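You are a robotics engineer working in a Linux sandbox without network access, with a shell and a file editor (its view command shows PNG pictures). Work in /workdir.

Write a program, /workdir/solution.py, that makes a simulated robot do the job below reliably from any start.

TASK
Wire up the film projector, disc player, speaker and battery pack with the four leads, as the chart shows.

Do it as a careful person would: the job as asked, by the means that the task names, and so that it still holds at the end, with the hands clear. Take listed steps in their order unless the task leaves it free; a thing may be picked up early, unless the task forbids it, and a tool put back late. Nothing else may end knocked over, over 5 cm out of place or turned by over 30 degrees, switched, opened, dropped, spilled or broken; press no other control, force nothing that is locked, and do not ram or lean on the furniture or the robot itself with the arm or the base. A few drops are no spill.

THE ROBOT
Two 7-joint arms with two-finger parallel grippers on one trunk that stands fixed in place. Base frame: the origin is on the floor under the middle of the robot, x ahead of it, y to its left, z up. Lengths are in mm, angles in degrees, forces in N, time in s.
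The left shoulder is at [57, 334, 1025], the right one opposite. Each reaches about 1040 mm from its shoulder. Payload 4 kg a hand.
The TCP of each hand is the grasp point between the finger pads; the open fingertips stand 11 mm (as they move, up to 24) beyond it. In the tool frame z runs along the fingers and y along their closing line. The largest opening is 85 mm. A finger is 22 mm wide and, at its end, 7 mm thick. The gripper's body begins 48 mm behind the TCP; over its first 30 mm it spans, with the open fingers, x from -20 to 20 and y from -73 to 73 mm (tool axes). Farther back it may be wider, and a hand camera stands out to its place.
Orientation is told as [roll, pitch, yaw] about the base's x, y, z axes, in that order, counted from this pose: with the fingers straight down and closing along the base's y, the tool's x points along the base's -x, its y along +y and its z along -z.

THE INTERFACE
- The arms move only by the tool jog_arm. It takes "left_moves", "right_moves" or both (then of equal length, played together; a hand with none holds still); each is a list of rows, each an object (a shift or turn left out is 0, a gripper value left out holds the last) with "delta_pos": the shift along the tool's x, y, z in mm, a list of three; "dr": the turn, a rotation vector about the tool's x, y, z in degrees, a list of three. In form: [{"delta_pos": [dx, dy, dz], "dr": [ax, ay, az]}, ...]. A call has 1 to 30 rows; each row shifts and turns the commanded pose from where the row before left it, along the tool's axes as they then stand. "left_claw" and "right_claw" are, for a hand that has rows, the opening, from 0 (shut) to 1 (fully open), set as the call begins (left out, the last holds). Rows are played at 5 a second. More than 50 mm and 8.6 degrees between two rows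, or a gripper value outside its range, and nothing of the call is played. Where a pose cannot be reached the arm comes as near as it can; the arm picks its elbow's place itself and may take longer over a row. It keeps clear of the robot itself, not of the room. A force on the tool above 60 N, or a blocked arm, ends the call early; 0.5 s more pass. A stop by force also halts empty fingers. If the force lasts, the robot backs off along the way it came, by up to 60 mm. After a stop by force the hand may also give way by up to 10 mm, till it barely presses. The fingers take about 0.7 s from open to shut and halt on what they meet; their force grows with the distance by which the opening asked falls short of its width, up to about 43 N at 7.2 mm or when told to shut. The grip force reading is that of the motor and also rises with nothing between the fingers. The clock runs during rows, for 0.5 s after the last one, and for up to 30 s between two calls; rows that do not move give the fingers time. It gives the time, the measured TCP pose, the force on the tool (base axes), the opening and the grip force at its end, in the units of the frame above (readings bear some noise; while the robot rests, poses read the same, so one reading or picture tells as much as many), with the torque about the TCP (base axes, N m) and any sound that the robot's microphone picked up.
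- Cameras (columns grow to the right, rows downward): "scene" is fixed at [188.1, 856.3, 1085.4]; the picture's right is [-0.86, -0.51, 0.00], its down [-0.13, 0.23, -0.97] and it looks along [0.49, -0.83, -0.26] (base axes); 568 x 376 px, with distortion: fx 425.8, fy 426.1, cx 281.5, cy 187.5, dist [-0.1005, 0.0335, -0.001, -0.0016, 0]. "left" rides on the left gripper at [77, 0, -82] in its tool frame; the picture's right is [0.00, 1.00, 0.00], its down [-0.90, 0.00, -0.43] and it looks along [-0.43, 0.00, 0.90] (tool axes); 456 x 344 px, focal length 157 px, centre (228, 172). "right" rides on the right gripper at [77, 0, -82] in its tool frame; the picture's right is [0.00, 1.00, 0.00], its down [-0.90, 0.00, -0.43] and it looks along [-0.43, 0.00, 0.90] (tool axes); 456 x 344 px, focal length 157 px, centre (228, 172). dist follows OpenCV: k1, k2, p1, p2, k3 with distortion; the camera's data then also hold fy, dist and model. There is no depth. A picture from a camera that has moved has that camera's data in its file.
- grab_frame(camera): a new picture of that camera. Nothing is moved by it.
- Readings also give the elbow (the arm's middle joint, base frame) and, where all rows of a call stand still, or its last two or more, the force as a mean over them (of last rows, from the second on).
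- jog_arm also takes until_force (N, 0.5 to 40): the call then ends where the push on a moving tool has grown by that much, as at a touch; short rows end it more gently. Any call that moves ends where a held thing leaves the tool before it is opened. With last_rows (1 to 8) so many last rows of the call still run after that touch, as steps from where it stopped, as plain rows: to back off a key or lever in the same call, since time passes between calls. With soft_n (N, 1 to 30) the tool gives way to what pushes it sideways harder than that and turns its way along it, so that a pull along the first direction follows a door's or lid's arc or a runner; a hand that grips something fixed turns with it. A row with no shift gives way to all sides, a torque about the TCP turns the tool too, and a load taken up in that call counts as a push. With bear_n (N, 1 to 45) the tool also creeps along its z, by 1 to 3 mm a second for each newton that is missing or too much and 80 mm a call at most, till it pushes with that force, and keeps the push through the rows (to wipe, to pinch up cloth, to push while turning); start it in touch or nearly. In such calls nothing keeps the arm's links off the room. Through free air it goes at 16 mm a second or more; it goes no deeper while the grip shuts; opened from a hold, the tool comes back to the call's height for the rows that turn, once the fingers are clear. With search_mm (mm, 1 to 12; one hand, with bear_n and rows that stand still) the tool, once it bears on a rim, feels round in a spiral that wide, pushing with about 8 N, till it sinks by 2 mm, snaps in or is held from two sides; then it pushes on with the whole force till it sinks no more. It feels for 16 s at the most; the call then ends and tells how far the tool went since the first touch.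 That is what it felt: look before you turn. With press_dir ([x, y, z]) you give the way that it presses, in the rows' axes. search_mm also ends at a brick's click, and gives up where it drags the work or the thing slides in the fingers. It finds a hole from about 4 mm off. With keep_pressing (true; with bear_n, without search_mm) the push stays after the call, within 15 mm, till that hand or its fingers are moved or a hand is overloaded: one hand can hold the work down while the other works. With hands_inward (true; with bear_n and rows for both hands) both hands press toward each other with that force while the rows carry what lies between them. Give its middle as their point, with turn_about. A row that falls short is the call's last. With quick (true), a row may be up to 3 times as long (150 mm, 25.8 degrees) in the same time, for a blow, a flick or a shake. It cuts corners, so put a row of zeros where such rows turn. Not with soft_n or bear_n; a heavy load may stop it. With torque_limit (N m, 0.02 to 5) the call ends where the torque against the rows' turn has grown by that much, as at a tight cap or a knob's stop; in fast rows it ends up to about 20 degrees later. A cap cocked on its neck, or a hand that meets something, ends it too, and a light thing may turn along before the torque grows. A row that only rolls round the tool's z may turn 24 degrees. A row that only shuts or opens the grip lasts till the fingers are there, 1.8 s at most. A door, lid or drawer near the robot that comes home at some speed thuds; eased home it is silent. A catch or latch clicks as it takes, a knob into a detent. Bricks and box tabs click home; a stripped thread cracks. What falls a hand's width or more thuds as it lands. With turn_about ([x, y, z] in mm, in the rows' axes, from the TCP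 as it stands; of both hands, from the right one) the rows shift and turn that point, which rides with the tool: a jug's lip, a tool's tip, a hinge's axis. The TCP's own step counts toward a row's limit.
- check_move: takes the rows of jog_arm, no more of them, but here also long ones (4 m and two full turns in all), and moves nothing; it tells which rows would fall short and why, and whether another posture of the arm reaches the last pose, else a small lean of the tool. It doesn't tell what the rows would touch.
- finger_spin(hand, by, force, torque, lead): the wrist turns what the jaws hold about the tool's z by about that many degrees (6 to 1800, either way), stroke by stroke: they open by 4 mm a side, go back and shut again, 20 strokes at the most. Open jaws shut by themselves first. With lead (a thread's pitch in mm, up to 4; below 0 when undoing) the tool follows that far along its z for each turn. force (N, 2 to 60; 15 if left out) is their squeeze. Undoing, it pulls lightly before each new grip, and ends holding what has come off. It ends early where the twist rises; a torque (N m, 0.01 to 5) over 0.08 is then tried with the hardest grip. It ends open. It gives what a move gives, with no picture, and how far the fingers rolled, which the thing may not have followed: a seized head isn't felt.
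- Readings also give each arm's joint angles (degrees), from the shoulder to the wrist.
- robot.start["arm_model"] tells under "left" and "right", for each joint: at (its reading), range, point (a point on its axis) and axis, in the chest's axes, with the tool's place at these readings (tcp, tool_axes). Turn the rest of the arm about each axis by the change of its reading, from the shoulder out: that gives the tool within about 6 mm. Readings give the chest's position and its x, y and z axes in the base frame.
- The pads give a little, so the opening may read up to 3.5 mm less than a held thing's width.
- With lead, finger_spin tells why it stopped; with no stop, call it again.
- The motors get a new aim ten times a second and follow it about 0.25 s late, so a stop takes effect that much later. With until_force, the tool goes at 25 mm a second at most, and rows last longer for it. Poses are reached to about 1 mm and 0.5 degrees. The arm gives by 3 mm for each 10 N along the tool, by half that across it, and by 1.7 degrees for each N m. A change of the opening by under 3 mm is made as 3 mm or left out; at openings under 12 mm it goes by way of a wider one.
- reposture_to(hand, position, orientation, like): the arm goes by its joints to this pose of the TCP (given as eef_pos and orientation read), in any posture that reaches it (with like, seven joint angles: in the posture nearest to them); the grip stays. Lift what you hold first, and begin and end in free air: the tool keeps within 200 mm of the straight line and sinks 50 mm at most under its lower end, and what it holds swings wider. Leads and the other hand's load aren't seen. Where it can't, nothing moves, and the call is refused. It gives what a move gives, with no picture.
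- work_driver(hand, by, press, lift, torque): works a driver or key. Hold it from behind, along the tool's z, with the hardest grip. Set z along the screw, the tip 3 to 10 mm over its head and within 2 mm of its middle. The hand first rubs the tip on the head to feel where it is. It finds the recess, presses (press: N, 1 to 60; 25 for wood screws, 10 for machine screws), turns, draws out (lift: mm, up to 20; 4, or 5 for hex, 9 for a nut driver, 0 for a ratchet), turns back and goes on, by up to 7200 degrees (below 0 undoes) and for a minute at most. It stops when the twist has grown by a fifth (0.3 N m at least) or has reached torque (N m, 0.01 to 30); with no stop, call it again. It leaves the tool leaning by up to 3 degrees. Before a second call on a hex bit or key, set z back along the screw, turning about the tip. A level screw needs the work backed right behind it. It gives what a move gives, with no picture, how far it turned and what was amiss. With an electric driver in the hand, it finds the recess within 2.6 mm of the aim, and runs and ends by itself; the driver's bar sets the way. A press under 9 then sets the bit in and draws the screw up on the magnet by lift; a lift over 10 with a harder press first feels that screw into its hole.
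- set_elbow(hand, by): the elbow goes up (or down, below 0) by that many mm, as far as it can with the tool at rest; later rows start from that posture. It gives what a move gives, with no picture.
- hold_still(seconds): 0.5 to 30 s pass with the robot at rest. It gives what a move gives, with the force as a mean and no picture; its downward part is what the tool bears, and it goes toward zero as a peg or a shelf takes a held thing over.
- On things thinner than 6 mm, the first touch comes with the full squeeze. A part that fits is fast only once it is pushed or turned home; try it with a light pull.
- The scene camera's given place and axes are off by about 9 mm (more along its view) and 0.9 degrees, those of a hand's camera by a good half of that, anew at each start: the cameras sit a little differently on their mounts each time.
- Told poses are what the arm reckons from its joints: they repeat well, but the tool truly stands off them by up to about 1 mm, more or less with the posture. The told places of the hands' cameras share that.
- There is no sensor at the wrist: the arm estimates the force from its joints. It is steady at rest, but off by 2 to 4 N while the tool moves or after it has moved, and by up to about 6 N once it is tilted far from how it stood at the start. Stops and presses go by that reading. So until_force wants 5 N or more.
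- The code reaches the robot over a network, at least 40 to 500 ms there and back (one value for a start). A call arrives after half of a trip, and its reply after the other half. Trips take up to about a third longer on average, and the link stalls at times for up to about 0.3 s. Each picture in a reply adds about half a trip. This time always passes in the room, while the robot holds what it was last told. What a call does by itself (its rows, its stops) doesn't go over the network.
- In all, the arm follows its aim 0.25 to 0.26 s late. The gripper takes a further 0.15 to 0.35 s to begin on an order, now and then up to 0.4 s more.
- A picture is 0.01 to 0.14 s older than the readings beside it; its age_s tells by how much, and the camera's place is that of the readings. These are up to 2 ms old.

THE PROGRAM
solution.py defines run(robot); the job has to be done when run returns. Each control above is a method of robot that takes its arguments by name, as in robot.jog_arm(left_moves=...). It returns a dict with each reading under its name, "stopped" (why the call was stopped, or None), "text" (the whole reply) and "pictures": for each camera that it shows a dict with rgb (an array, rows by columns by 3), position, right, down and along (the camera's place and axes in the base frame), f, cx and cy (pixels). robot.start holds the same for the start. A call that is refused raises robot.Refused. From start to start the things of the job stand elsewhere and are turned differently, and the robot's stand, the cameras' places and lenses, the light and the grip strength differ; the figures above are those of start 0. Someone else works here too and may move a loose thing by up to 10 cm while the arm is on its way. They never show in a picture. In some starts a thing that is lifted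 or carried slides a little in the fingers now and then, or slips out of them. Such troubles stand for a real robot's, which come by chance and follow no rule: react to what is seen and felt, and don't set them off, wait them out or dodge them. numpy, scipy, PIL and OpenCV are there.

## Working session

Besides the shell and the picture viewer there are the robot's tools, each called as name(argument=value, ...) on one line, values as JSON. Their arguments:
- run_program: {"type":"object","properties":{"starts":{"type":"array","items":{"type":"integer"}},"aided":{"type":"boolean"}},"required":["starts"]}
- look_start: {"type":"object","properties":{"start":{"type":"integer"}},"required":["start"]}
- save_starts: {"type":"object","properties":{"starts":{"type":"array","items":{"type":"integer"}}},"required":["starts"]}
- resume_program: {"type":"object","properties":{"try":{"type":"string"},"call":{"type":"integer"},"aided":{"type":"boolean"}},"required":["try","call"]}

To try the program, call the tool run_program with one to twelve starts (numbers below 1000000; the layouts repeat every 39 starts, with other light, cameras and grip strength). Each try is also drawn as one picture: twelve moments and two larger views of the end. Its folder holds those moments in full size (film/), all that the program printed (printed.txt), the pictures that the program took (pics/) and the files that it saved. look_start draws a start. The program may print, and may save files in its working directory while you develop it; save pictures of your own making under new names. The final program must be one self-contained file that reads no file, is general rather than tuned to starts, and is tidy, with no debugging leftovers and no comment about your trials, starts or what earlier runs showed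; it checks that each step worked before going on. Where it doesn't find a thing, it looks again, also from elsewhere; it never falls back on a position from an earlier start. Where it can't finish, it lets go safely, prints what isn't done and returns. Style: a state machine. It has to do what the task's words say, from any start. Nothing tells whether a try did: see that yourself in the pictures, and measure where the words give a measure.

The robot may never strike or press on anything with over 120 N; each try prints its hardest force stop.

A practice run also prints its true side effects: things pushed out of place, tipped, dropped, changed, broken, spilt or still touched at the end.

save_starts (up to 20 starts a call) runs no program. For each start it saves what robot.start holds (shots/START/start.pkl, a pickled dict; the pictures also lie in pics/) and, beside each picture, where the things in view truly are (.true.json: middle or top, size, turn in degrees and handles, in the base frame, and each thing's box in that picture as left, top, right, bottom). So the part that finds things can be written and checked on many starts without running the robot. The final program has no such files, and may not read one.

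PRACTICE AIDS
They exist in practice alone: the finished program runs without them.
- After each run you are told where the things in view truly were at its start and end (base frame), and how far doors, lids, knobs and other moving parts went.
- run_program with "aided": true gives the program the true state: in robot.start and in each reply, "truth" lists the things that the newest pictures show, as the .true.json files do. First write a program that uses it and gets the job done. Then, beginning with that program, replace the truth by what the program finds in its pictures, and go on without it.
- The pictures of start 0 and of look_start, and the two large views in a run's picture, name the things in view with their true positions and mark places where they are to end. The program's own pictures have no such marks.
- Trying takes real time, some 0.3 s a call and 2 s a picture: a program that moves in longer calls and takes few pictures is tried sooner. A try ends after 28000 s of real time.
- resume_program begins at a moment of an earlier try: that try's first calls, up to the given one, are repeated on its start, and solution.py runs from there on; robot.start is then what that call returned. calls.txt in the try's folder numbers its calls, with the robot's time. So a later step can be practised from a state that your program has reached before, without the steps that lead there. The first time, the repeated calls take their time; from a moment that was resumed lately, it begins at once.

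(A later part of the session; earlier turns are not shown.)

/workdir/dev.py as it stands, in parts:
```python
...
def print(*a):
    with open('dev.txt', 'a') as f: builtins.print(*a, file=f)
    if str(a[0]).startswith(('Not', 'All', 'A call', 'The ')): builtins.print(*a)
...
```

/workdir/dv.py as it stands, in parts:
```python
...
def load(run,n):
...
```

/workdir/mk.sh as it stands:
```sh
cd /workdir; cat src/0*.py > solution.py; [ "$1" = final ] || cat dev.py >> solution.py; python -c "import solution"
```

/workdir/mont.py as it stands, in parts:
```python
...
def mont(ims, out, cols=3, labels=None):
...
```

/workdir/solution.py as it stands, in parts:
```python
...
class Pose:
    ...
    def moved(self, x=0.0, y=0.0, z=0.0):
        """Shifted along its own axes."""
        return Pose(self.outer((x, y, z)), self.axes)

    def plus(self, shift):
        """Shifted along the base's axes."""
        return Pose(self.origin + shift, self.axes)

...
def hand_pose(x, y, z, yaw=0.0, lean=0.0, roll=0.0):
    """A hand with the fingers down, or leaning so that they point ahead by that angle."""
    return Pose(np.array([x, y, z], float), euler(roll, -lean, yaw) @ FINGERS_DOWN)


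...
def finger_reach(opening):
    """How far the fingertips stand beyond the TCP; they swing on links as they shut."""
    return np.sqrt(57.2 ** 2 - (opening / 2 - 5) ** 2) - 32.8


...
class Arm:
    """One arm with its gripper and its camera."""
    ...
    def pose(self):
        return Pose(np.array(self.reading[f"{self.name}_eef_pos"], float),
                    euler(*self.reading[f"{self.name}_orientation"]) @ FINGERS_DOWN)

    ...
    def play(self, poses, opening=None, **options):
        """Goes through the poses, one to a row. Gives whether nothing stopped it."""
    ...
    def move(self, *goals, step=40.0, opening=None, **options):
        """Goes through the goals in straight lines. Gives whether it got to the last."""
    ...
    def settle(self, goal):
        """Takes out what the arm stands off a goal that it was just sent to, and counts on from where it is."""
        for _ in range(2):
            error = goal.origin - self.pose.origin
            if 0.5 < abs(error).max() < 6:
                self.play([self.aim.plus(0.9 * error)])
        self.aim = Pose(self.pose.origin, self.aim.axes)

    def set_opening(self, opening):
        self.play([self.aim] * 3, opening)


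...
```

run_program(starts=[1038,1039,1040,1041,1042,1043,1044,1045,1046,1047,1048,1049])

```text
start 1038: the program ran to its end; ended at 579 s after 379 calls; force stops 0; side effects: none; picture: runs/031_start1038/film.png
truly, at the start (base frame, mm): white lead middle [482.0, 488.0, 742.0]; white plug middle [577.0, 555.0, 744.0], turned -92.0 degrees; white plug middle [573.0, 415.0, 745.0], turned -92.0 degrees; blue lead middle [470.0, 176.0, 742.0]; blue plug middle [557.0, 323.0, 746.0], turned -83.0 degrees; blue plug middle [592.0, 55.0, 746.0], turned -83.0 degrees; red lead middle [499.0, -68.0, 742.0]; red plug middle [573.0, -5.0, 746.0], turned -77.0 degrees; red plug middle [593.0, -93.0, 746.0], turned -77.0 degrees; green lead middle [507.0, -181.0, 742.0]; green plug middle [600.0, -136.0, 745.0], turned -93.0 degrees; green plug middle [595.0, -236.0, 745.0], turned -93.0 degrees; battery pack middle [760.0, 230.0, 788.0], turned -90.0 degrees; speaker middle [760.0, -215.0, 825.0], turned -90.0 degrees; disc player middle [760.0, 420.0, 774.0], turned -90.0 degrees; film projector middle [771.0, 5.0, 788.0], turned -90.0 degrees
truly, at the end (base frame, mm): white lead middle [583.0, 366.0, 757.0]; white plug middle [665.0, 465.0, 776.0], turned -90.0 degrees; white plug middle [665.0, 263.0, 776.0], turned -91.0 degrees; blue lead middle [578.0, 206.0, 754.0]; blue plug middle [666.0, 375.0, 776.0], turned -91.0 degrees; blue plug middle [666.0, 37.0, 776.0], turned -90.0 degrees; red lead middle [580.0, 151.0, 762.0]; red plug middle [665.0, 197.0, 776.0], turned -90.0 degrees; red plug middle [665.0, 100.0, 776.0], turned -90.0 degrees; green lead middle [580.0, -153.0, 763.0]; green plug middle [668.0, -90.0, 776.0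], turned -90.0 degrees; green plug middle [667.0, -215.0, 776.0], turned -90.0 degrees; disc player middle [761.0, 420.0, 774.0], turned -90.0 degrees
19 V of the battery pack: plugged in
19 V IN of the film projector: plugged in
SOUND IN of the speaker: plugged in
SOUND OUT of the film projector: plugged in
VIDEO IN of the film projector: plugged in
VIDEO OUT of the disc player: the plug is moved out of the other leads' way
5 V IN of the disc player: plugged in
5 V of the battery pack: plugged in
VIDEO OUT of the disc player: plugged in
All four leads are plugged in.

start 1039: the program ran to its end; ended at 667 s after 448 calls; force stops 0; side effects: none; picture: runs/031_start1039/film.png
truly, at the start (base frame, mm): white lead middle [418.0, 250.0, 739.0]; white plug middle [507.0, 323.0, 744.0], turned -88.0 degrees; white plug middle [515.0, 184.0, 746.0], turned -88.0 degrees; blue lead middle [510.0, 79.0, 742.0]; blue plug middle [616.0, 213.0, 746.0], turned -90.0 degrees; blue plug middle [615.0, -57.0, 746.0], turned -90.0 degrees; red lead middle [475.0, -140.0, 742.0]; red plug middle [568.0, -110.0, 746.0], turned -100.0 degrees; red plug middle [553.0, -199.0, 746.0], turned -100.0 degrees; green lead middle [518.0, -361.0, 742.0]; green plug middle [574.0, -274.0, 745.0], turned -62.0 degrees; green plug middle [621.0, -362.0, 745.0], turned -62.0 degrees; speaker middle [760.0, -315.0, 825.0], turned -90.0 degrees; film projector middle [771.0, -95.0, 788.0], turned -90.0 degrees; battery pack middle [760.0, 130.0, 788.0], turned -90.0 degrees
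truly, at the end (base frame, mm): white lead middle [581.0, 264.0, 763.0]; white plug middle [665.0, 363.0, 776.0], turned -89.0 degrees; white plug middle [665.0, 164.0, 777.0], turned -90.0 degrees; blue lead middle [580.0, 106.0, 751.0]; blue plug middle [666.0, 274.0, 776.0], turned -92.0 degrees; blue plug middle [665.0, -63.0, 776.0], turned -90.0 degrees; red lead middle [580.0, 51.0, 762.0]; red plug middle [665.0, 97.0, 776.0], turned -90.0 degrees; red plug middle [665.0, 0.0, 776.0], turned -90.0 degrees; green lead middle [580.0, -250.0, 762.0]; green plug middle [668.0, -190.0, 776.0], turned -90.0 degrees; green plug middle [668.0, -315.0, 776.0], turned -90.0 degrees
19 V of the battery pack: plugged in
19 V IN of the film projector: plugged in
SOUND OUT of the film projector: plugged in
SOUND IN of the speaker: plugged in
VIDEO IN of the film projector: plugged in
5 V IN of the disc player: plugged in
5 V of the battery pack: the plug is laid down to be taken anew
5 V of the battery pack: plugged in
VIDEO OUT of the disc player: the plug hasn't snapped home
VIDEO OUT of the disc player: pressed home
All four leads are plugged in.

start 1040: the program ran to its end; ended at 590 s after 418 calls; force stops 0; side effects: none; picture: runs/031_start1040/film.png
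truly, at the start (base frame, mm): white lead middle [431.0, 330.0, 741.0]; white plug middle [525.0, 398.0, 744.0], turned -91.0 degrees; white plug middle [523.0, 258.0, 745.0], turned -91.0 degrees; blue lead middle [474.0, -18.0, 742.0]; blue plug middle [586.0, 110.0, 746.0], turned -93.0 degrees; blue plug middle [571.0, -159.0, 746.0], turned -93.0 degrees; red lead middle [499.0, -9.0, 742.0]; red plug middle [596.0, -12.0, 746.0], turned -119.0 degrees; red plug middle [552.0, -90.0, 746.0], turned -119.0 degrees; green lead middle [436.0, -249.0, 742.0]; green plug middle [538.0, -232.0, 745.0], turned -110.0 degrees; green plug middle [504.0, -326.0, 745.0], turned -110.0 degrees
truly, at the end (base frame, mm): white lead middle [583.0, 265.0, 757.0]; white plug middle [665.0, 365.0, 776.0], turned -90.0 degrees; white plug middle [666.0, 164.0, 776.0], turned -91.0 degrees; blue lead middle [579.0, 108.0, 752.0]; blue plug middle [665.0, 275.0, 775.0], turned -91.0 degrees; blue plug middle [666.0, -62.0, 776.0], turned -90.0 degrees; red lead middle [581.0, 51.0, 761.0]; red plug middle [665.0, 98.0, 776.0], turned -90.0 degrees; red plug middle [665.0, 0.0, 776.0], turned -90.0 degrees; green lead middle [577.0, -247.0, 761.0]; green plug middle [669.0, -190.0, 776.0], turned -90.0 degrees; green plug middle [659.0, -317.0, 776.0], turned -88.0 degrees; speaker middle [751.0, -314.0, 825.0], turned -88.0 degrees
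VIDEO OUT of the disc player: the plug is moved out of the other leads' way
19 V of the battery pack: plugged in
19 V IN of the film projector: plugged in
SOUND OUT of the film projector: plugged in
SOUND IN of the speaker: plugged in
VIDEO IN of the film projector: plugged in
5 V IN of the disc player: plugged in
5 V of the battery pack: plugged in
VIDEO OUT of the disc player: plugged in
All four leads are plugged in.

start 1041: the program ran to its end; ended at 748 s after 431 calls; force stops 0; side effects: none; picture: runs/031_start1041/film.png
truly, at the start (base frame, mm): white lead middle [493.0, 363.0, 741.0]; white plug middle [609.0, 366.0, 744.0], turned -126.0 degrees; white plug middle [528.0, 252.0, 745.0], turned -126.0 degrees; blue lead middle [517.0, -40.0, 742.0]; blue plug middle [603.0, 107.0, 746.0], turned -82.0 degrees; blue plug middle [639.0, -160.0, 746.0], turned -82.0 degrees; red lead middle [548.0, -32.0, 742.0]; red plug middle [631.0, 19.0, 746.0], turned -86.0 degrees; red plug middle [637.0, -70.0, 746.0], turned -86.0 degrees; green lead middle [568.0, -328.0, 742.0]; green plug middle [646.0, -261.0, 745.0], turned -78.0 degrees; green plug middle [667.0, -359.0, 745.0], turned -78.0 degrees
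truly, at the end (base frame, mm): white lead middle [633.0, 266.0, 758.0]; white plug middle [715.0, 365.0, 776.0], turned -90.0 degrees; white plug middle [715.0, 164.0, 776.0], turned -91.0 degrees; blue lead middle [629.0, 107.0, 753.0]; blue plug middle [716.0, 275.0, 776.0], turned -90.0 degrees; blue plug middle [716.0, -63.0, 776.0], turned -90.0 degrees; red lead middle [631.0, 50.0, 761.0]; red plug middle [715.0, 97.0, 776.0], turned -90.0 degrees; red plug middle [716.0, 0.0, 776.0], turned -90.0 degrees; green lead middle [631.0, -250.0, 762.0]; green plug middle [719.0, -190.0, 776.0], turned -90.0 degrees
19 V of the battery pack: plugged in
19 V IN of the film projector: plugged in
SOUND OUT of the film projector: plugged in
SOUND IN of the speaker: plugged in
VIDEO IN of the film projector: plugged in
5 V IN of the disc player: plugged in
5 V of the battery pack: plugged in
VIDEO OUT of the disc player: the plug is laid down to be taken anew
VIDEO OUT of the disc player: plugged in
All four leads are plugged in.

start 1042: the program ran to its end; ended at 576 s after 448 calls; force stops 0; side effects: none; picture: runs/031_start1042/film.png
truly, at the start (base frame, mm): white lead middle [583.0, 481.0, 742.0]; white plug middle [690.0, 526.0, 744.0], turned -105.0 degrees; white plug middle [656.0, 390.0, 745.0], turned -105.0 degrees; blue lead middle [486.0, 144.0, 737.0]; blue plug middle [567.0, 294.0, 746.0], turned -81.0 degrees; blue plug middle [611.0, 28.0, 746.0], turned -81.0 degrees; red lead middle [580.0, -17.0, 742.0]; red plug middle [684.0, -5.0, 746.0], turned -122.0 degrees; red plug middle [637.0, -81.0, 746.0], turned -122.0 degrees; green lead middle [505.0, -233.0, 742.0]; green plug middle [564.0, -148.0, 745.0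], turned -63.0 degrees; green plug middle [608.0, -238.0, 745.0], turned -63.0 degrees; battery pack middle [810.0, 230.0, 788.0], turned -90.0 degrees; speaker middle [810.0, -215.0, 825.0], turned -90.0 degrees; disc player middle [810.0, 420.0, 774.0], turned -90.0 degrees
truly, at the end (base frame, mm): white lead middle [633.0, 365.0, 757.0]; white plug middle [715.0, 464.0, 776.0], turned -90.0 degrees; white plug middle [715.0, 263.0, 776.0], turned -90.0 degrees; blue lead middle [629.0, 207.0, 753.0]; blue plug middle [716.0, 375.0, 776.0], turned -90.0 degrees; blue plug middle [716.0, 37.0, 776.0], turned -90.0 degrees; red lead middle [633.0, 133.0, 760.0]; red plug middle [714.0, 197.0, 776.0], turned -90.0 degrees; red plug middle [716.0, 100.0, 776.0], turned -90.0 degrees; green lead middle [630.0, -152.0, 763.0]; green plug middle [718.0, -90.0, 776.0], turned -90.0 degrees; green plug middle [718.0, -215.0, 776.0], turned -90.0 degrees
VIDEO IN of the film projector: the plug is moved out of the other leads' way
19 V of the battery pack: plugged in
19 V IN of the film projector: plugged in
SOUND IN of the speaker: plugged in
SOUND OUT of the film projector: plugged in
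VIDEO IN of the film projector: the plug is laid down to be taken anew
VIDEO IN of the film projector: plugged in
VIDEO OUT of the disc player: the plug is moved out of the other leads' way
5 V IN of the disc player: plugged in
5 V of the battery pack: plugged in
VIDEO OUT of the disc player: plugged in
All four leads are plugged in.

start 1043: the program ran to its end; ended at 663 s after 455 calls; force stops 0; side effects: none; picture: runs/031_start1043/film.png
truly, at the start (base frame, mm): white lead middle [534.0, 291.0, 742.0]; white plug middle [615.0, 374.0, 744.0], turned -82.0 degrees; white plug middle [636.0, 236.0, 745.0], turned -82.0 degrees; blue lead middle [446.0, 83.0, 740.0]; blue plug middle [579.0, 190.0, 746.0], turned -103.0 degrees; blue plug middle [514.0, -77.0, 747.0], turned -106.0 degrees; red lead middle [533.0, -58.0, 742.0]; red plug middle [608.0, 4.0, 746.0], turned -78.0 degrees; red plug middle [627.0, -84.0, 746.0], turned -78.0 degrees; green lead middle [466.0, -323.0, 742.0]; green plug middle [526.0, -240.0, 745.0], turned -65.0 degrees; green plug middle [569.0, -330.0, 745.0], turned -65.0 degrees; speaker middle [735.0, -314.0, 825.0], turned -90.0 degrees; film projector middle [771.0, -95.0, 788.0], turned -90.0 degrees; battery pack middle [760.0, 130.0, 788.0], turned -90.0 degrees
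truly, at the end (base frame, mm): white lead middle [583.0, 265.0, 758.0]; white plug middle [665.0, 364.0, 776.0], turned -90.0 degrees; white plug middle [666.0, 164.0, 776.0], turned -90.0 degrees; blue lead middle [578.0, 107.0, 753.0]; blue plug middle [666.0, 275.0, 776.0], turned -90.0 degrees; blue plug middle [665.0, -62.0, 776.0], turned -91.0 degrees; red lead middle [580.0, 50.0, 763.0]; red plug middle [665.0, 97.0, 776.0], turned -90.0 degrees; red plug middle [665.0, 0.0, 776.0], turned -90.0 degrees; green lead middle [569.0, -249.0, 763.0]; green plug middle [668.0, -190.0, 776.0], turned -90.0 degrees; green plug middle [646.0, -316.0, 776.0], turned -89.0 degrees; speaker middle [739.0, -315.0, 825.0], turned -89.0 degrees
VIDEO IN of the film projector: the plug is moved out of the other leads' way
19 V of the battery pack: plugged in
19 V IN of the film projector: plugged in
SOUND IN of the speaker: plugged in
SOUND OUT of the film projector: plugged in
VIDEO IN of the film projector: plugged in
VIDEO OUT of the disc player: the plug is moved out of the other leads' way
5 V IN of the disc player: plugged in
5 V of the battery pack: plugged in
VIDEO OUT of the disc player: plugged in
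All four leads are plugged in.

start 1044: the program ran to its end; ended at 643 s after 452 calls; force stops 0; side effects: none; picture: runs/031_start1044/film.png
truly, at the start (base frame, mm): white lead middle [462.0, 339.0, 742.0]; white plug middle [534.0, 430.0, 744.0], turned -76.0 degrees; white plug middle [569.0, 294.0, 745.0], turned -76.0 degrees; blue lead middle [501.0, -19.0, 742.0]; blue plug middle [610.0, 113.0, 746.0], turned -91.0 degrees; blue plug middle [603.0, -157.0, 746.0], turned -91.0 degrees; red lead middle [485.0, -148.0, 744.0]; red plug middle [575.0, -112.0, 746.0], turned -95.0 degrees; red plug middle [567.0, -201.0, 746.0], turned -95.0 degrees; green lead middle [489.0, -336.0, 742.0]; green plug middle [580.0, -287.0, 745.0], turned -90.0 degrees; green plug middle [579.0, -386.0, 745.0], turned -90.0 degrees; battery pack middle [760.0, 130.0, 788.0], turned -90.0 degrees; disc player middle [760.0, 320.0, 774.0], turned -90.0 degrees; speaker middle [760.0, -315.0, 825.0], turned -90.0 degrees
truly, at the end (base frame, mm): white lead middle [582.0, 261.0, 756.0]; white plug middle [664.0, 363.0, 775.0], turned -81.0 degrees; white plug middle [665.0, 163.0, 776.0], turned -90.0 degrees; blue lead middle [578.0, 108.0, 753.0]; blue plug middle [666.0, 276.0, 776.0], turned -90.0 degrees; blue plug middle [666.0, -63.0, 776.0], turned -90.0 degrees; red lead middle [582.0, 49.0, 760.0]; red plug middle [666.0, 97.0, 776.0], turned -90.0 degrees; red plug middle [666.0, 0.0, 776.0], turned -90.0 degrees; green lead middle [580.0, -249.0, 760.0]; green plug middle [667.0, -190.0, 776.0], turned -90.0 degrees; green plug middle [668.0, -315.0, 776.0], turned -90.0 degrees
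VIDEO OUT of the disc player: the plug is moved out of the other leads' way
19 V of the battery pack: plugged in
19 V IN of the film projector: the plug is laid down to be taken anew
19 V IN of the film projector: plugged in
SOUND OUT of the film projector: plugged in
SOUND IN of the speaker: plugged in
VIDEO IN of the film projector: plugged in
5 V IN of the disc player: plugged in
5 V of the battery pack: plugged in
VIDEO OUT of the disc player: plugged in
All four leads are plugged in.

start 1045: the program ran to its end; ended at 549 s after 425 calls; force stops 0; side effects: none; picture: runs/031_start1045/film.png
truly, at the start (base frame, mm): white lead middle [435.0, 365.0, 741.0]; white plug middle [534.0, 424.0, 744.0], turned -97.0 degrees; white plug middle [519.0, 285.0, 745.0], turned -97.0 degrees; blue lead middle [429.0, -15.0, 735.0]; blue plug middle [516.0, 131.0, 746.0], turned -84.0 degrees; blue plug middle [549.0, -138.0, 747.0], turned -84.0 degrees; red lead middle [541.0, -131.0, 742.0]; red plug middle [626.0, -84.0, 746.0], turned -88.0 degrees; red plug middle [628.0, -174.0, 746.0], turned -88.0 degrees; green lead middle [451.0, -243.0, 742.0]; green plug middle [554.0, -241.0, 745.0], turned -118.0 degrees; green plug middle [508.0, -329.0, 745.0], turned -118.0 degrees; battery pack middle [760.0, 130.0, 788.0], turned -90.0 degrees; disc player middle [740.0, 322.0, 774.0], turned -89.0 degrees; film projector middle [771.0, -95.0, 788.0], turned -90.0 degrees
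truly, at the end (base frame, mm): white lead middle [582.0, 262.0, 758.0]; white plug middle [663.0, 364.0, 775.0], turned -84.0 degrees; white plug middle [665.0, 163.0, 776.0], turned -90.0 degrees; blue lead middle [578.0, 110.0, 753.0]; blue plug middle [665.0, 276.0, 776.0], turned -89.0 degrees; blue plug middle [665.0, -62.0, 776.0], turned -91.0 degrees; red lead middle [580.0, 50.0, 762.0]; red plug middle [664.0, 97.0, 776.0], turned -90.0 degrees; red plug middle [666.0, 1.0, 776.0], turned -90.0 degrees; green lead middle [581.0, -250.0, 762.0]; green plug middle [667.0, -189.0, 776.0], turned -90.0 degrees; green plug middle [669.0, -315.0, 776.0], turned -90.0 degrees
VIDEO IN of the film projector: the plug is moved out of the other leads' way
19 V of the battery pack: plugged in
19 V IN of the film projector: plugged in
SOUND OUT of the film projector: plugged in
SOUND IN of the speaker: plugged in
VIDEO IN of the film projector: plugged in
5 V IN of the disc player: plugged in
5 V of the battery pack: plugged in
VIDEO OUT of the disc player: plugged in
All four leads are plugged in.

start 1046: the program ran to its end; ended at 542 s after 421 calls; force stops 0; side effects: none; picture: runs/031_start1046/film.png
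truly, at the start (base frame, mm): white lead middle [428.0, 345.0, 741.0]; white plug middle [511.0, 425.0, 744.0], turned -83.0 degrees; white plug middle [528.0, 286.0, 745.0], turned -83.0 degrees; blue lead middle [438.0, 109.0, 739.0]; blue plug middle [577.0, 209.0, 746.0], turned -106.0 degrees; blue plug middle [501.0, -50.0, 746.0], turned -106.0 degrees; red lead middle [495.0, -157.0, 742.0]; red plug middle [585.0, -121.0, 746.0], turned -95.0 degrees; red plug middle [576.0, -211.0, 746.0], turned -95.0 degrees; green lead middle [538.0, -391.0, 742.0]; green plug middle [617.0, -325.0, 745.0], turned -79.0 degrees; green plug middle [636.0, -423.0, 745.0], turned -79.0 degrees; speaker middle [760.0, -315.0, 825.0], turned -90.0 degrees; battery pack middle [760.0, 130.0, 788.0], turned -90.0 degrees; disc player middle [760.0, 320.0, 774.0], turned -90.0 degrees; film projector middle [771.0, -95.0, 788.0], turned -90.0 degrees
truly, at the end (base frame, mm): white lead middle [583.0, 265.0, 759.0]; white plug middle [665.0, 365.0, 776.0], turned -90.0 degrees; white plug middle [665.0, 163.0, 776.0], turned -89.0 degrees; blue lead middle [579.0, 108.0, 753.0]; blue plug middle [666.0, 275.0, 776.0], turned -90.0 degrees; blue plug middle [666.0, -63.0, 776.0], turned -90.0 degrees; red lead middle [581.0, 50.0, 762.0]; red plug middle [666.0, 97.0, 776.0], turned -89.0 degrees; red plug middle [666.0, 0.0, 776.0], turned -90.0 degrees; green lead middle [581.0, -249.0, 761.0]; green plug middle [668.0, -190.0, 776.0], turned -90.0 degrees; green plug middle [668.0, -315.0, 776.0], turned -90.0 degrees
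19 V of the battery pack: plugged in
19 V IN of the film projector: plugged in
SOUND OUT of the film projector: plugged in
SOUND IN of the speaker: plugged in
VIDEO IN of the film projector: plugged in
VIDEO OUT of the disc player: the plug is moved out of the other leads' way
5 V IN of the disc player: plugged in
5 V of the battery pack: plugged in
VIDEO OUT of the disc player: plugged in
All four leads are plugged in.

start 1047: the program ran to its end; ended at 707 s after 429 calls; force stops 0; side effects: none; picture: runs/031_start1047/film.png
truly, at the start (base frame, mm): white lead middle [545.0, 341.0, 742.0]; white plug middle [644.0, 400.0, 744.0], turned -96.0 degrees; white plug middle [630.0, 261.0, 745.0], turned -96.0 degrees; blue lead middle [513.0, -59.0, 743.0]; blue plug middle [568.0, 100.0, 746.0], turned -70.0 degrees; blue plug middle [661.0, -153.0, 746.0], turned -73.0 degrees; red lead middle [562.0, -159.0, 742.0]; red plug middle [646.0, -107.0, 746.0], turned -85.0 degrees; red plug middle [651.0, -197.0, 746.0], turned -87.0 degrees; green lead middle [502.0, -317.0, 742.0]; green plug middle [562.0, -233.0, 745.0], turned -64.0 degrees; green plug middle [605.0, -323.0, 745.0], turned -64.0 degrees; speaker middle [810.0, -315.0, 825.0], turned -90.0 degrees; film projector middle [821.0, -95.0, 788.0], turned -90.0 degrees
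truly, at the end (base frame, mm): white lead middle [633.0, 266.0, 758.0]; white plug middle [715.0, 365.0, 776.0], turned -90.0 degrees; white plug middle [716.0, 164.0, 776.0], turned -91.0 degrees; blue lead middle [629.0, 107.0, 753.0]; blue plug middle [716.0, 275.0, 776.0], turned -90.0 degrees; blue plug middle [716.0, -62.0, 776.0], turned -90.0 degrees; red lead middle [630.0, 51.0, 762.0]; red plug middle [715.0, 98.0, 776.0], turned -90.0 degrees; red plug middle [715.0, 1.0, 776.0], turned -90.0 degrees; green lead middle [630.0, -252.0, 763.0]; green plug middle [717.0, -189.0, 776.0], turned -90.0 degrees; green plug middle [718.0, -315.0, 776.0], turned -90.0 degrees
VIDEO IN of the film projector: the plug is moved out of the other leads' way
19 V of the battery pack: plugged in
19 V IN of the film projector: plugged in
SOUND IN of the speaker: plugged in
SOUND OUT of the film projector: plugged in
VIDEO IN of the film projector: plugged in
5 V IN of the disc player: plugged in
5 V of the battery pack: plugged in
VIDEO OUT of the disc player: plugged in
All four leads are plugged in.

start 1048: the program ran to its end; ended at 661 s after 475 calls; force stops 0; side effects: none; picture: runs/031_start1048/film.png
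truly, at the start (base frame, mm): white lead middle [514.0, 357.0, 742.0]; white plug middle [624.0, 391.0, 744.0], turned -110.0 degrees; white plug middle [577.0, 259.0, 745.0], turned -110.0 degrees; blue lead middle [486.0, 23.0, 742.0]; blue plug middle [631.0, 113.0, 746.0], turned -110.0 degrees; blue plug middle [538.0, -141.0, 746.0], turned -110.0 degrees; red lead middle [534.0, -57.0, 742.0]; red plug middle [617.0, -6.0, 746.0], turned -86.0 degrees; red plug middle [623.0, -96.0, 746.0], turned -86.0 degrees; green lead middle [496.0, -363.0, 742.0]; green plug middle [570.0, -291.0, 745.0], turned -75.0 degrees; green plug middle [596.0, -388.0, 745.0], turned -75.0 degrees; speaker middle [743.0, -313.0, 825.0], turned -92.0 degrees; film projector middle [771.0, -95.0, 788.0], turned -90.0 degrees
truly, at the end (base frame, mm): white lead middle [583.0, 265.0, 758.0]; white plug middle [665.0, 365.0, 776.0], turned -90.0 degrees; white plug middle [666.0, 163.0, 776.0], turned -90.0 degrees; blue lead middle [579.0, 108.0, 753.0]; blue plug middle [666.0, 275.0, 776.0], turned -90.0 degrees; blue plug middle [666.0, -63.0, 776.0], turned -91.0 degrees; red lead middle [581.0, 49.0, 760.0]; red plug middle [666.0, 97.0, 775.0], turned -89.0 degrees; red plug middle [666.0, 0.0, 776.0], turned -90.0 degrees; green lead middle [573.0, -242.0, 760.0]; green plug middle [669.0, -190.0, 776.0], turned -90.0 degrees; green plug middle [650.0, -310.0, 776.0], turned -91.0 degrees; speaker middle [743.0, -313.0, 825.0], turned -92.0 degrees
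VIDEO OUT of the disc player: the plug is moved out of the other leads' way
19 V of the battery pack: plugged in
19 V IN of the film projector: plugged in
SOUND OUT of the film projector: plugged in
SOUND IN of the speaker: plugged in
VIDEO IN of the film projector: the plug hasn't snapped home
VIDEO IN of the film projector: pressed home
VIDEO OUT of the disc player: the plug is moved out of the other leads' way
5 V IN of the disc player: plugged in
5 V of the battery pack: plugged in
VIDEO OUT of the disc player: plugged in
All four leads are plugged in.

start 1049: the program ran to its end; ended at 684 s after 481 calls; force stops 0; side effects: none; picture: runs/031_start1049/film.png
truly, at the start (base frame, mm): white lead middle [481.0, 235.0, 742.0]; white plug middle [567.0, 313.0, 744.0], turned -85.0 degrees; white plug middle [580.0, 174.0, 745.0], turned -85.0 degrees; blue lead middle [458.0, 58.0, 743.0]; blue plug middle [502.0, 224.0, 747.0], turned -66.0 degrees; blue plug middle [608.0, -24.0, 746.0], turned -66.0 degrees; red lead middle [527.0, -159.0, 742.0]; red plug middle [616.0, -119.0, 746.0], turned -93.0 degrees; red plug middle [611.0, -209.0, 746.0], turned -93.0 degrees; green lead middle [519.0, -209.0, 744.0]; green plug middle [611.0, -161.0, 745.0], turned -89.0 degrees; green plug middle [607.0, -260.0, 745.0], turned -92.0 degrees; speaker middle [760.0, -315.0, 825.0], turned -90.0 degrees; film projector middle [771.0, -95.0, 788.0], turned -90.0 degrees; battery pack middle [760.0, 130.0, 788.0], turned -90.0 degrees
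truly, at the end (base frame, mm): white lead middle [583.0, 265.0, 757.0]; white plug middle [664.0, 364.0, 776.0], turned -89.0 degrees; white plug middle [666.0, 163.0, 776.0], turned -92.0 degrees; blue lead middle [578.0, 107.0, 753.0]; blue plug middle [666.0, 275.0, 776.0], turned -90.0 degrees; blue plug middle [666.0, -62.0, 776.0], turned -91.0 degrees; red lead middle [581.0, 50.0, 762.0]; red plug middle [666.0, 97.0, 776.0], turned -90.0 degrees; red plug middle [665.0, 0.0, 776.0], turned -90.0 degrees; green lead middle [580.0, -253.0, 763.0]; green plug middle [668.0, -190.0, 776.0], turned -90.0 degrees; green plug middle [668.0, -315.0, 776.0], turned -90.0 degrees
SOUND IN of the speaker: the plug is moved out of the other leads' way
SOUND OUT of the film projector: the plug is moved out of the other leads' way
VIDEO IN of the film projector: the plug is moved out of the other leads' way
19 V of the battery pack: plugged in
19 V IN of the film projector: plugged in
SOUND IN of the speaker: plugged in
SOUND OUT of the film projector: plugged in
VIDEO IN of the film projector: plugged in
VIDEO OUT of the disc player: the plug is moved out of the other leads' way
5 V of the battery pack: plugged in
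5 V IN of the disc player: plugged in
VIDEO OUT of the disc player: plugged in
All four leads are plugged in.
```

```bash
cd /workdir && for r in 1044 1045 1041; do echo == $r; ls runs/031_start$r/pics/*.png | tail -14 | xargs -n1 basename | tr '\n' ' '; echo; done; cat mont.py; tail -30 runs/031_start1044/calls.txt | cut -c1-160
```

```text
== 1044
454_left.png 456_left.png 475_right.png 477_right.png 479_right.png 482_right.png 484_right.png 486_right.png 490_left.png 492_left.png 494_left.png 496_left.png 498_left.png 500_left.png 
== 1045
416_left.png 418_left.png 444_right.png 446_right.png 448_right.png 451_right.png 453_right.png 455_right.png 459_left.png 461_left.png 463_left.png 465_left.png 467_left.png 469_left.png 
== 1041
433_left.png 435_left.png 454_right.png 457_right.png 459_right.png 462_right.png 464_right.png 466_right.png 469_left.png 471_left.png 473_left.png 475_left.png 478_left.png 480_left.png 
import sys, pickle, cv2, numpy as np, glob
def load(run, tag):
    return pickle.load(open(glob.glob(f'/workdir/runs/{run}*/snap_{tag}.pkl')[0],'rb'))
def mont(ims, out, cols=3, labels=None):
    h=max(i.shape[0] for i in ims); w=max(i.shape[1] for i in ims)
    rows=(len(ims)+cols-1)//cols
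    M=np.zeros((rows*h,cols*w,3),np.uint8)
    for k,i in enumerate(ims):
        i=np.ascontiguousarray(i)
        if i.ndim==2: i=np.dstack([i]*3)
        if labels: cv2.putText(i,str(labels[k]),(3,14),0,0.5,(255,255,0),1)
        M[(k//cols)*h:(k//cols)*h+i.shape[0],(k%cols)*w:(k%cols)*w+i.shape[1]]=i
    cv2.imwrite(out,M[...,::-1])
if __name__=='__main__':
    run=sys.argv[1]; sc=float(sys.argv[2]); cols=int(sys.argv[3]); crop=eval(sys.argv[4]); tags=sys.argv[5:]
    ims=[]
    for t in tags:
        im=load(run,t)['pic']['rgb']
        if crop: im=im[crop[1]:crop[3],crop[0]:crop[2]]
        ims.append(cv2.resize(im[::-1,::-1],None,fx=sc,fy=sc,interpolation=cv2.INTER_CUBIC))
    mont(ims,'/workdir/tmp/m.png',cols,tags)
423 595.0 s jog_arm
424 597.1 s jog_arm
425 598.4 s jog_arm
426 601.2 s jog_arm
427 601.4 s grab_frame
428 603.6 s jog_arm
429 603.8 s grab_frame
430 606.2 s jog_arm
431 606.4 s grab_frame
432 609.6 s jog_arm
433 612.3 s jog_arm
434 612.5 s grab_frame
435 613.7 s jog_arm
436 613.9 s grab_frame
437 615.7 s jog_arm
438 615.9 s grab_frame
439 619.6 s jog_arm
440 623.5 s jog_arm
441 623.7 s grab_frame
442 627.2 s jog_arm
443 627.4 s grab_frame
444 629.4 s jog_arm
445 629.5 s grab_frame
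446 634.1 s jog_arm
447 634.3 s grab_frame
448 637.5 s jog_arm
449 637.7 s grab_frame
450 639.1 s jog_arm
451 639.3 s grab_frame
452 642.7 s jog_arm
```

```bash
cd /workdir && python - <<'EOF'
import cv2, numpy as np
from mont import mont
L=[('1044','496_left'),('1044','498_left'),('1045','465_left'),('1045','467_left'),('1041','454_right'),('1041','457_right')]
ims=[]
for r,n in L:
    im=cv2.imread(f'runs/031_start{r}/pics/{n}.png')[...,::-1][::-1,::-1]
    ims.append(cv2.resize(im[70:300,90:366],None,fx=2.2,fy=2.2,interpolation=cv2.INTER_CUBIC))
mont(ims,'tmp/m.png',2,[a+' '+b for a,b in L])
EOF
```

```text
(no output)
```

View /workdir/tmp/m.png

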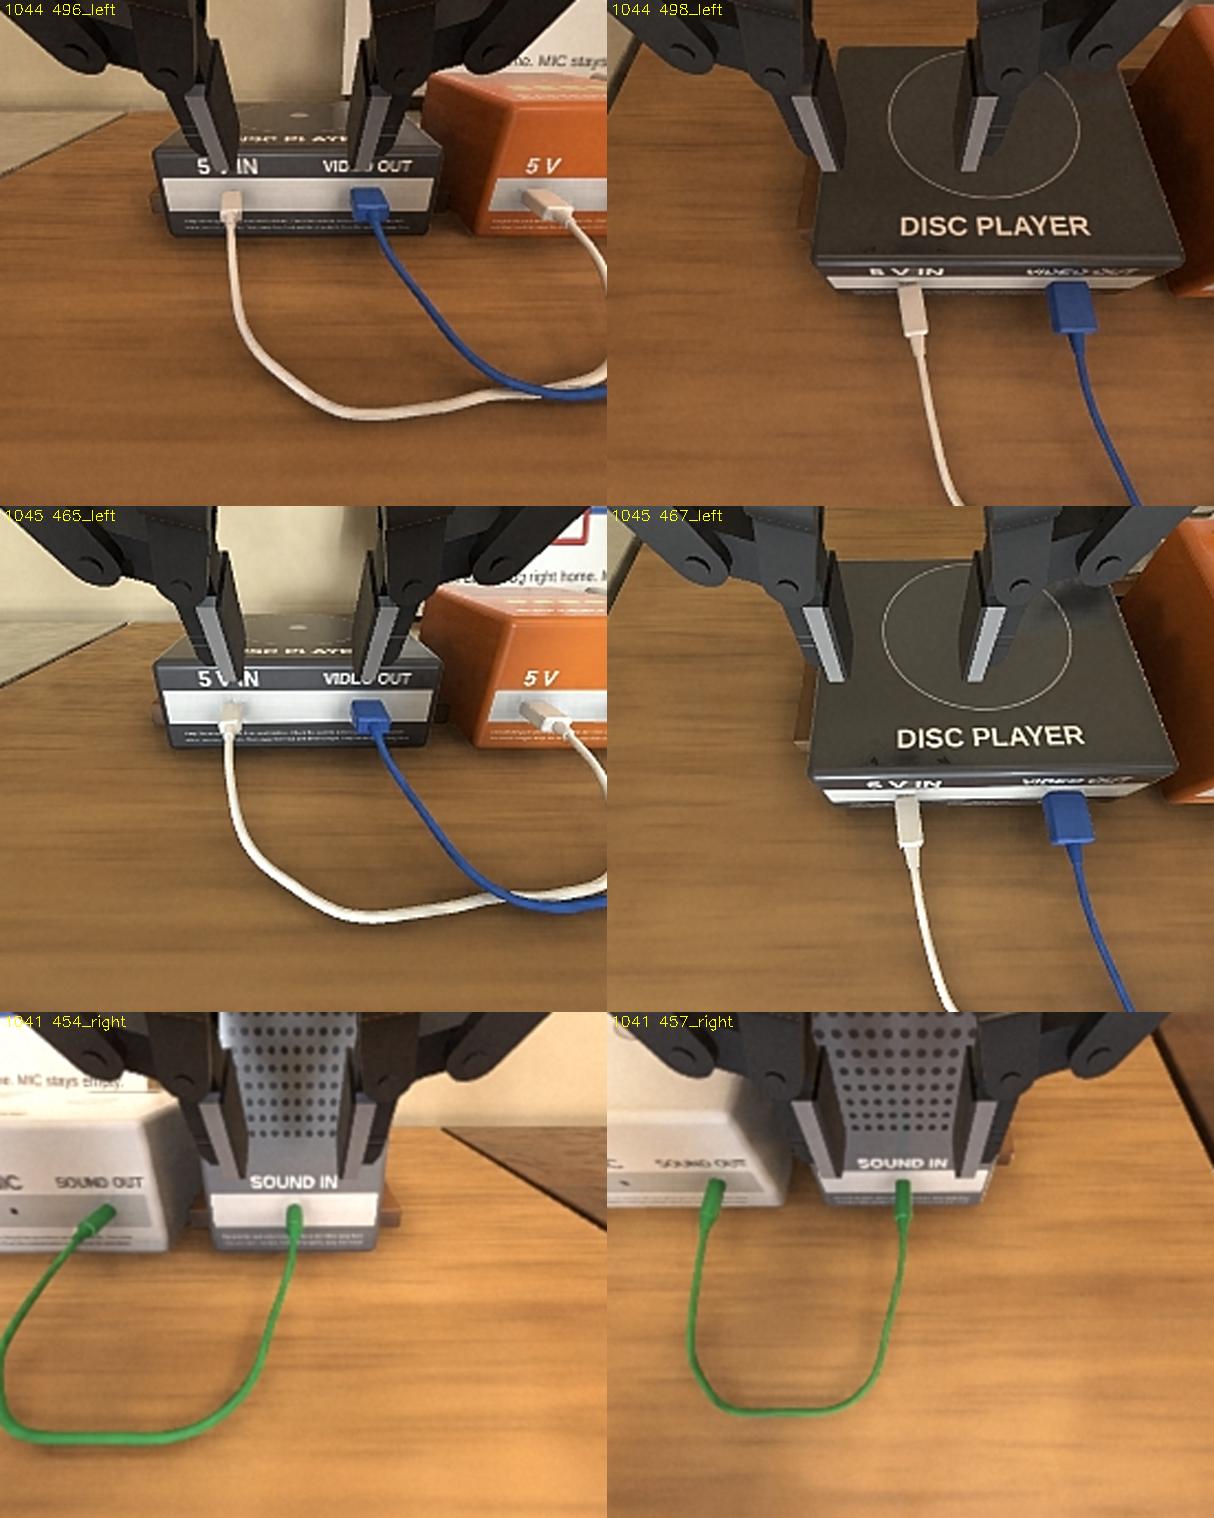

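```bash
cd /workdir && python - <<'EOF'
import json,glob,numpy as np
for r in ('1044','1045'):
    calls=[l.split() for l in open(f'runs/031_start{r}/calls.txt')]
    calls=[c for c in calls if c and c[0].isdigit()]
    grabs=[c for c in calls if c[3]=='grab_frame']
    pics=sorted(glob.glob(f'runs/031_start{r}/pics/*.json'))
    pics=[p for p in pics if not p.split('/')[-1].startswith('000')]
    print(r,len(grabs),len(pics),len(calls))
    for g,p in list(zip(grabs[::-1],pics[::-1]))[:42][::-1]:
        d=json.load(open(p)); print(g[0],g[1],p.split('/')[-1],np.round(d['position']))
EOF
```

```text
1044 120 120 452
280 409.2 321_right.json [444. -12. 958.]
282 412.4 323_right.json [ 568. -155.  908.]
285 415.4 326_right.json [ 498. -132.  867.]
291 422.2 332_right.json [ 498. -133.  819.]
295 428.0 337_right.json [ 512. -138.  907.]
297 429.9 339_right.json [ 491. -137.  872.]
299 434.5 341_right.json [533. -62. 848.]
319 457.7 362_left.json [444. 361. 956.]
322 462.6 365_right.json [442. -13. 957.]
325 468.8 368_left.json [444. 362. 955.]
327 472.2 370_left.json [498. 432. 906.]
330 475.8 374_left.json [428. 403. 864.]
336 482.0 380_left.json [427. 403. 818.]
340 490.3 384_left.json [514. 429. 907.]
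342 492.4 386_left.json [491. 428. 872.]
344 496.8 388_left.json [533. 368. 849.]
356 509.3 401_left.json [444. 363. 957.]
358 512.3 403_left.json [535. 297. 908.]
361 515.9 406_left.json [462. 289. 865.]
366 521.4 411_left.json [461. 289. 818.]
370 529.9 416_left.json [513. 233. 905.]
372 531.7 418_left.json [492. 233. 871.]
374 536.1 420_left.json [529. 162. 848.]
390 553.4 436_left.json [442. 133. 956.]
392 555.7 439_left.json [569. 133. 906.]
395 559.1 442_left.json [494. 143. 864.]
401 566.0 448_left.json [495. 142. 817.]
405 573.4 452_left.json [510. 199. 906.]
407 575.2 454_left.json [487. 199. 870.]
409 579.9 456_left.json [526. 275. 847.]
427 601.4 475_right.json [ 470. -316.  879.]
429 603.8 477_right.json [ 549. -317.  972.]
431 606.4 479_right.json [ 470. -126.  878.]
434 612.5 482_right.json [630. -64. 972.]
436 613.9 484_right.json [625.   0. 967.]
438 615.9 486_right.json [ 630. -192.  973.]
441 623.7 490_left.json [468. 132. 876.]
443 627.4 492_left.json [627. 164. 971.]
445 629.5 494_left.json [627.  99. 971.]
447 634.3 496_left.json [469. 321. 876.]
449 637.7 498_left.json [628. 366. 970.]
451 639.3 500_left.json [627. 276. 970.]
1045 106 106 425
252 330.3 288_left.json [426.  45. 956.]
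255 339.1 291_right.json [518. -46. 908.]
258 343.0 294_right.json [453. -84. 867.]
264 348.4 301_right.json [451. -85. 818.]
268 356.1 305_right.json [515.  14. 906.]
270 357.6 307_right.json [493.  14. 872.]
272 361.9 309_right.json [533. -63. 847.]
287 377.2 325_left.json [425. 354. 956.]
290 383.7 329_left.json [425.  42. 955.]
292 386.5 331_left.json [425. 354. 956.]
294 389.5 333_left.json [501. 422. 906.]
297 392.6 336_left.json [427. 436. 865.]
302 397.0 341_left.json [428. 437. 818.]
306 403.2 345_left.json [495. 427. 906.]
308 404.8 348_left.json [473. 427. 872.]
310 408.7 350_left.json [514. 364. 849.]
321 419.3 361_left.json [425. 355. 956.]
323 421.8 363_left.json [484. 285. 906.]
326 425.0 366_left.json [414. 305. 865.]
332 430.9 373_left.json [414. 306. 817.]
336 439.1 377_left.json [513. 230. 905.]
338 440.6 379_left.json [491. 231. 871.]
340 444.6 381_left.json [532. 161. 847.]
356 460.1 398_left.json [425. 135. 956.]
358 461.7 400_left.json [480. 134. 906.]
361 464.5 403_left.json [408. 148. 865.]
367 469.6 409_left.json [408. 146. 817.]
371 477.7 414_left.json [496. 198. 904.]
373 479.3 416_left.json [475. 198. 870.]
375 483.6 418_left.json [514. 274. 846.]
400 511.1 444_right.json [ 471. -314.  878.]
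402 514.0 446_right.json [ 550. -316.  972.]
404 516.9 448_right.json [ 471. -127.  878.]
407 522.8 451_right.json [630. -64. 972.]
409 524.0 453_right.json [626.  -0. 966.]
411 525.7 455_right.json [ 630. -192.  971.]
414 533.0 459_left.json [471. 131. 877.]
416 535.6 461_left.json [630. 163. 971.]
418 536.9 463_left.json [629.  97. 971.]
420 541.4 465_left.json [469. 320. 877.]
422 544.5 467_left.json [629. 364. 970.]
424 545.8 469_left.json [631. 274. 971.]
```

```bash
cd /workdir && cat > tmp/pull_test.py <<'EOF'


def run(robot):
    np.set_printoptions(precision=1, suppress=True)
    arm = Arm(robot, "left")
    def truth():
        t = robot.grab_frame(camera="left")["truth"]
        p = max((q for q in t if q["name"] == "white plug"), key=lambda q: q["centre"][1])
        d = next((q for q in t if q["name"] == "disc player"), None)
        return p, d
    arm.move(hand_pose(560, 365, 900, 0, 30), opening=30)
    p, d = truth(); print(p); print(d)
    x, y, z = p["centre"]
    hand = hand_pose(x - 10, y, z - 3, 0, 30)
    hand = hand.moved(z=-finger_reach(13) + 2)
    arm.move(hand.moved(z=-50)); arm.move(hand, step=10, until_force=10); arm.settle(hand)
    p, d = truth(); print("at", p["centre"], p["yaw"], p["tilt"], arm.force)
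    arm.set_opening(0)
    p, d = truth(); print("gripped", arm.opening, p["centre"], p["yaw"], p["tilt"], arm.force, arm.sounds)
    for k in range(9):
        arm.play([arm.aim.plus((-1.2, 0, 0))] * 3)
        p, d = truth(); print(k, arm.pose.origin, p["centre"], p["yaw"], p["tilt"], arm.force, arm.sounds, d and d["centre"])
EOF
cat tmp/final_030.py tmp/pull_test.py > solution.py
```

```text
(no output)
```

resume_program(try="031_start1044", call=452, aided=true)

```text
start 1044: the program ran to its end; ended at 669 s after 27 calls; force stops 0; side effects: fp white lead a is still touched; picture: runs/032_start1044/film.png
truly, at the start (base frame, mm): white lead middle [462.0, 339.0, 742.0]; white plug middle [534.0, 430.0, 744.0], turned -76.0 degrees; white plug middle [569.0, 294.0, 745.0], turned -76.0 degrees; blue lead middle [501.0, -19.0, 742.0]; blue plug middle [610.0, 113.0, 746.0], turned -91.0 degrees; blue plug middle [603.0, -157.0, 746.0], turned -91.0 degrees; red lead middle [485.0, -148.0, 744.0]; red plug middle [575.0, -112.0, 746.0], turned -95.0 degrees; red plug middle [567.0, -201.0, 746.0], turned -95.0 degrees; green lead middle [489.0, -336.0, 742.0]; green plug middle [580.0, -287.0, 745.0], turned -90.0 degrees; green plug middle [579.0, -386.0, 745.0], turned -90.0 degrees; battery pack middle [760.0, 130.0, 788.0], turned -90.0 degrees; disc player middle [760.0, 320.0, 774.0], turned -90.0 degrees; speaker middle [760.0, -315.0, 825.0], turned -90.0 degrees
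truly, at the end (base frame, mm): white lead middle [579.0, 261.0, 756.0]; white plug middle [657.0, 362.0, 775.0], turned -89.0 degrees; white plug middle [665.0, 163.0, 776.0], turned -90.0 degrees; blue lead middle [577.0, 106.0, 753.0]; blue plug middle [664.0, 272.0, 776.0], turned -88.0 degrees; blue plug middle [666.0, -63.0, 776.0], turned -90.0 degrees; red lead middle [582.0, 49.0, 760.0]; red plug middle [666.0, 97.0, 776.0], turned -90.0 degrees; red plug middle [666.0, 0.0, 776.0], turned -90.0 degrees; green lead middle [580.0, -249.0, 760.0]; green plug middle [667.0, -190.0, 776.0], turned -90.0 degrees; green plug middle [668.0, -315.0, 776.0], turned -90.0 degrees; disc player middle [757.0, 320.0, 774.0], turned -88.0 degrees; battery pack middle [760.0, 130.0, 788.0], turned -90.0 degrees
{'name': 'white plug', 'centre': [664.0, 363.0, 775.0], 'size': [13.0, 9.0, 44.0], 'yaw': -81.0, 'tilt': 93, 'foot_top_z': [770.0, 781.0]}
{'name': 'disc player', 'centre': [761.0, 321.0, 774.0], 'size': [190.0, 160.0, 68.0], 'yaw': -90.0, 'tilt': 0, 'foot_top_z': [740.0, 808.0]}
at [664.0, 363.0, 775.0] -81.0 93 [1.  0.  0.2]
gripped 13.2 [664.0, 365.0, 775.0] -88.0 93 [0.6 2.8 0.8] 
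0 [643.2 364.8 792.3] [664.0, 365.0, 775.0] -88.0 93 [1.7 3.  1. ]  [761.0, 321.0, 774.0]
1 [643.2 364.7 792.2] [664.0, 365.0, 775.0] -88.0 93 [4.3 2.8 0.4]  [761.0, 321.0, 774.0]
2 [643.2 364.8 792.2] [664.0, 365.0, 775.0] -88.0 93 [6.  2.4 0.4]  [761.0, 321.0, 774.0]
3 [642.2 364.3 792.3] [663.0, 365.0, 775.0] -88.0 93 [7.1 2.6 0.2]  [760.0, 320.0, 774.0]
4 [640.2 363.4 792.2] [661.0, 364.0, 775.0] -88.0 93 [6.8 2.1 0.2]  [759.0, 320.0, 774.0]
5 [640.1 363.4 792.1] [661.0, 364.0, 775.0] -88.0 93 [6.6 2.2 0.3]  [759.0, 320.0, 774.0]
6 [638.8 362.5 792.2] [659.0, 363.0, 775.0] -89.0 93 [6.  2.5 0.3]  [758.0, 320.0, 774.0]
7 [638.6 362.5 792.1] [659.0, 363.0, 775.0] -89.0 93 [6.7 1.6 0.7]  [758.0, 320.0, 774.0]
8 [636.8 362.  792.4] [657.0, 362.0, 775.0] -89.0 93 [6.7 1.6 0.3]  [757.0, 320.0, 774.0]
```

```bash
cd /workdir && sh mk.sh final && cmp solution.py runs/031_start1044/solution.py && cmp solution.py tmp/final_030.py && echo restored; python - <<'EOF'
import cv2, numpy as np
from mont import mont
L=[('1044','388_left'),('1044','401_left'),('1044','436_left'),('1045','350_left'),('1045','361_left'),('1045','398_left')]
ims=[]
for r,n in L:
    im=cv2.imread(f'runs/031_start{r}/pics/{n}.png')[...,::-1][::-1,::-1]
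    ims.append(cv2.resize(im[30:230,20:330],None,fx=2,fy=2,interpolation=cv2.INTER_CUBIC))
mont([ims[i] for i in (0,3,1,4,2,5)],'tmp/m.png',2,[' '.join(L[i]) for i in (0,3,1,4,2,5)])
EOF
```

```text
restored
```

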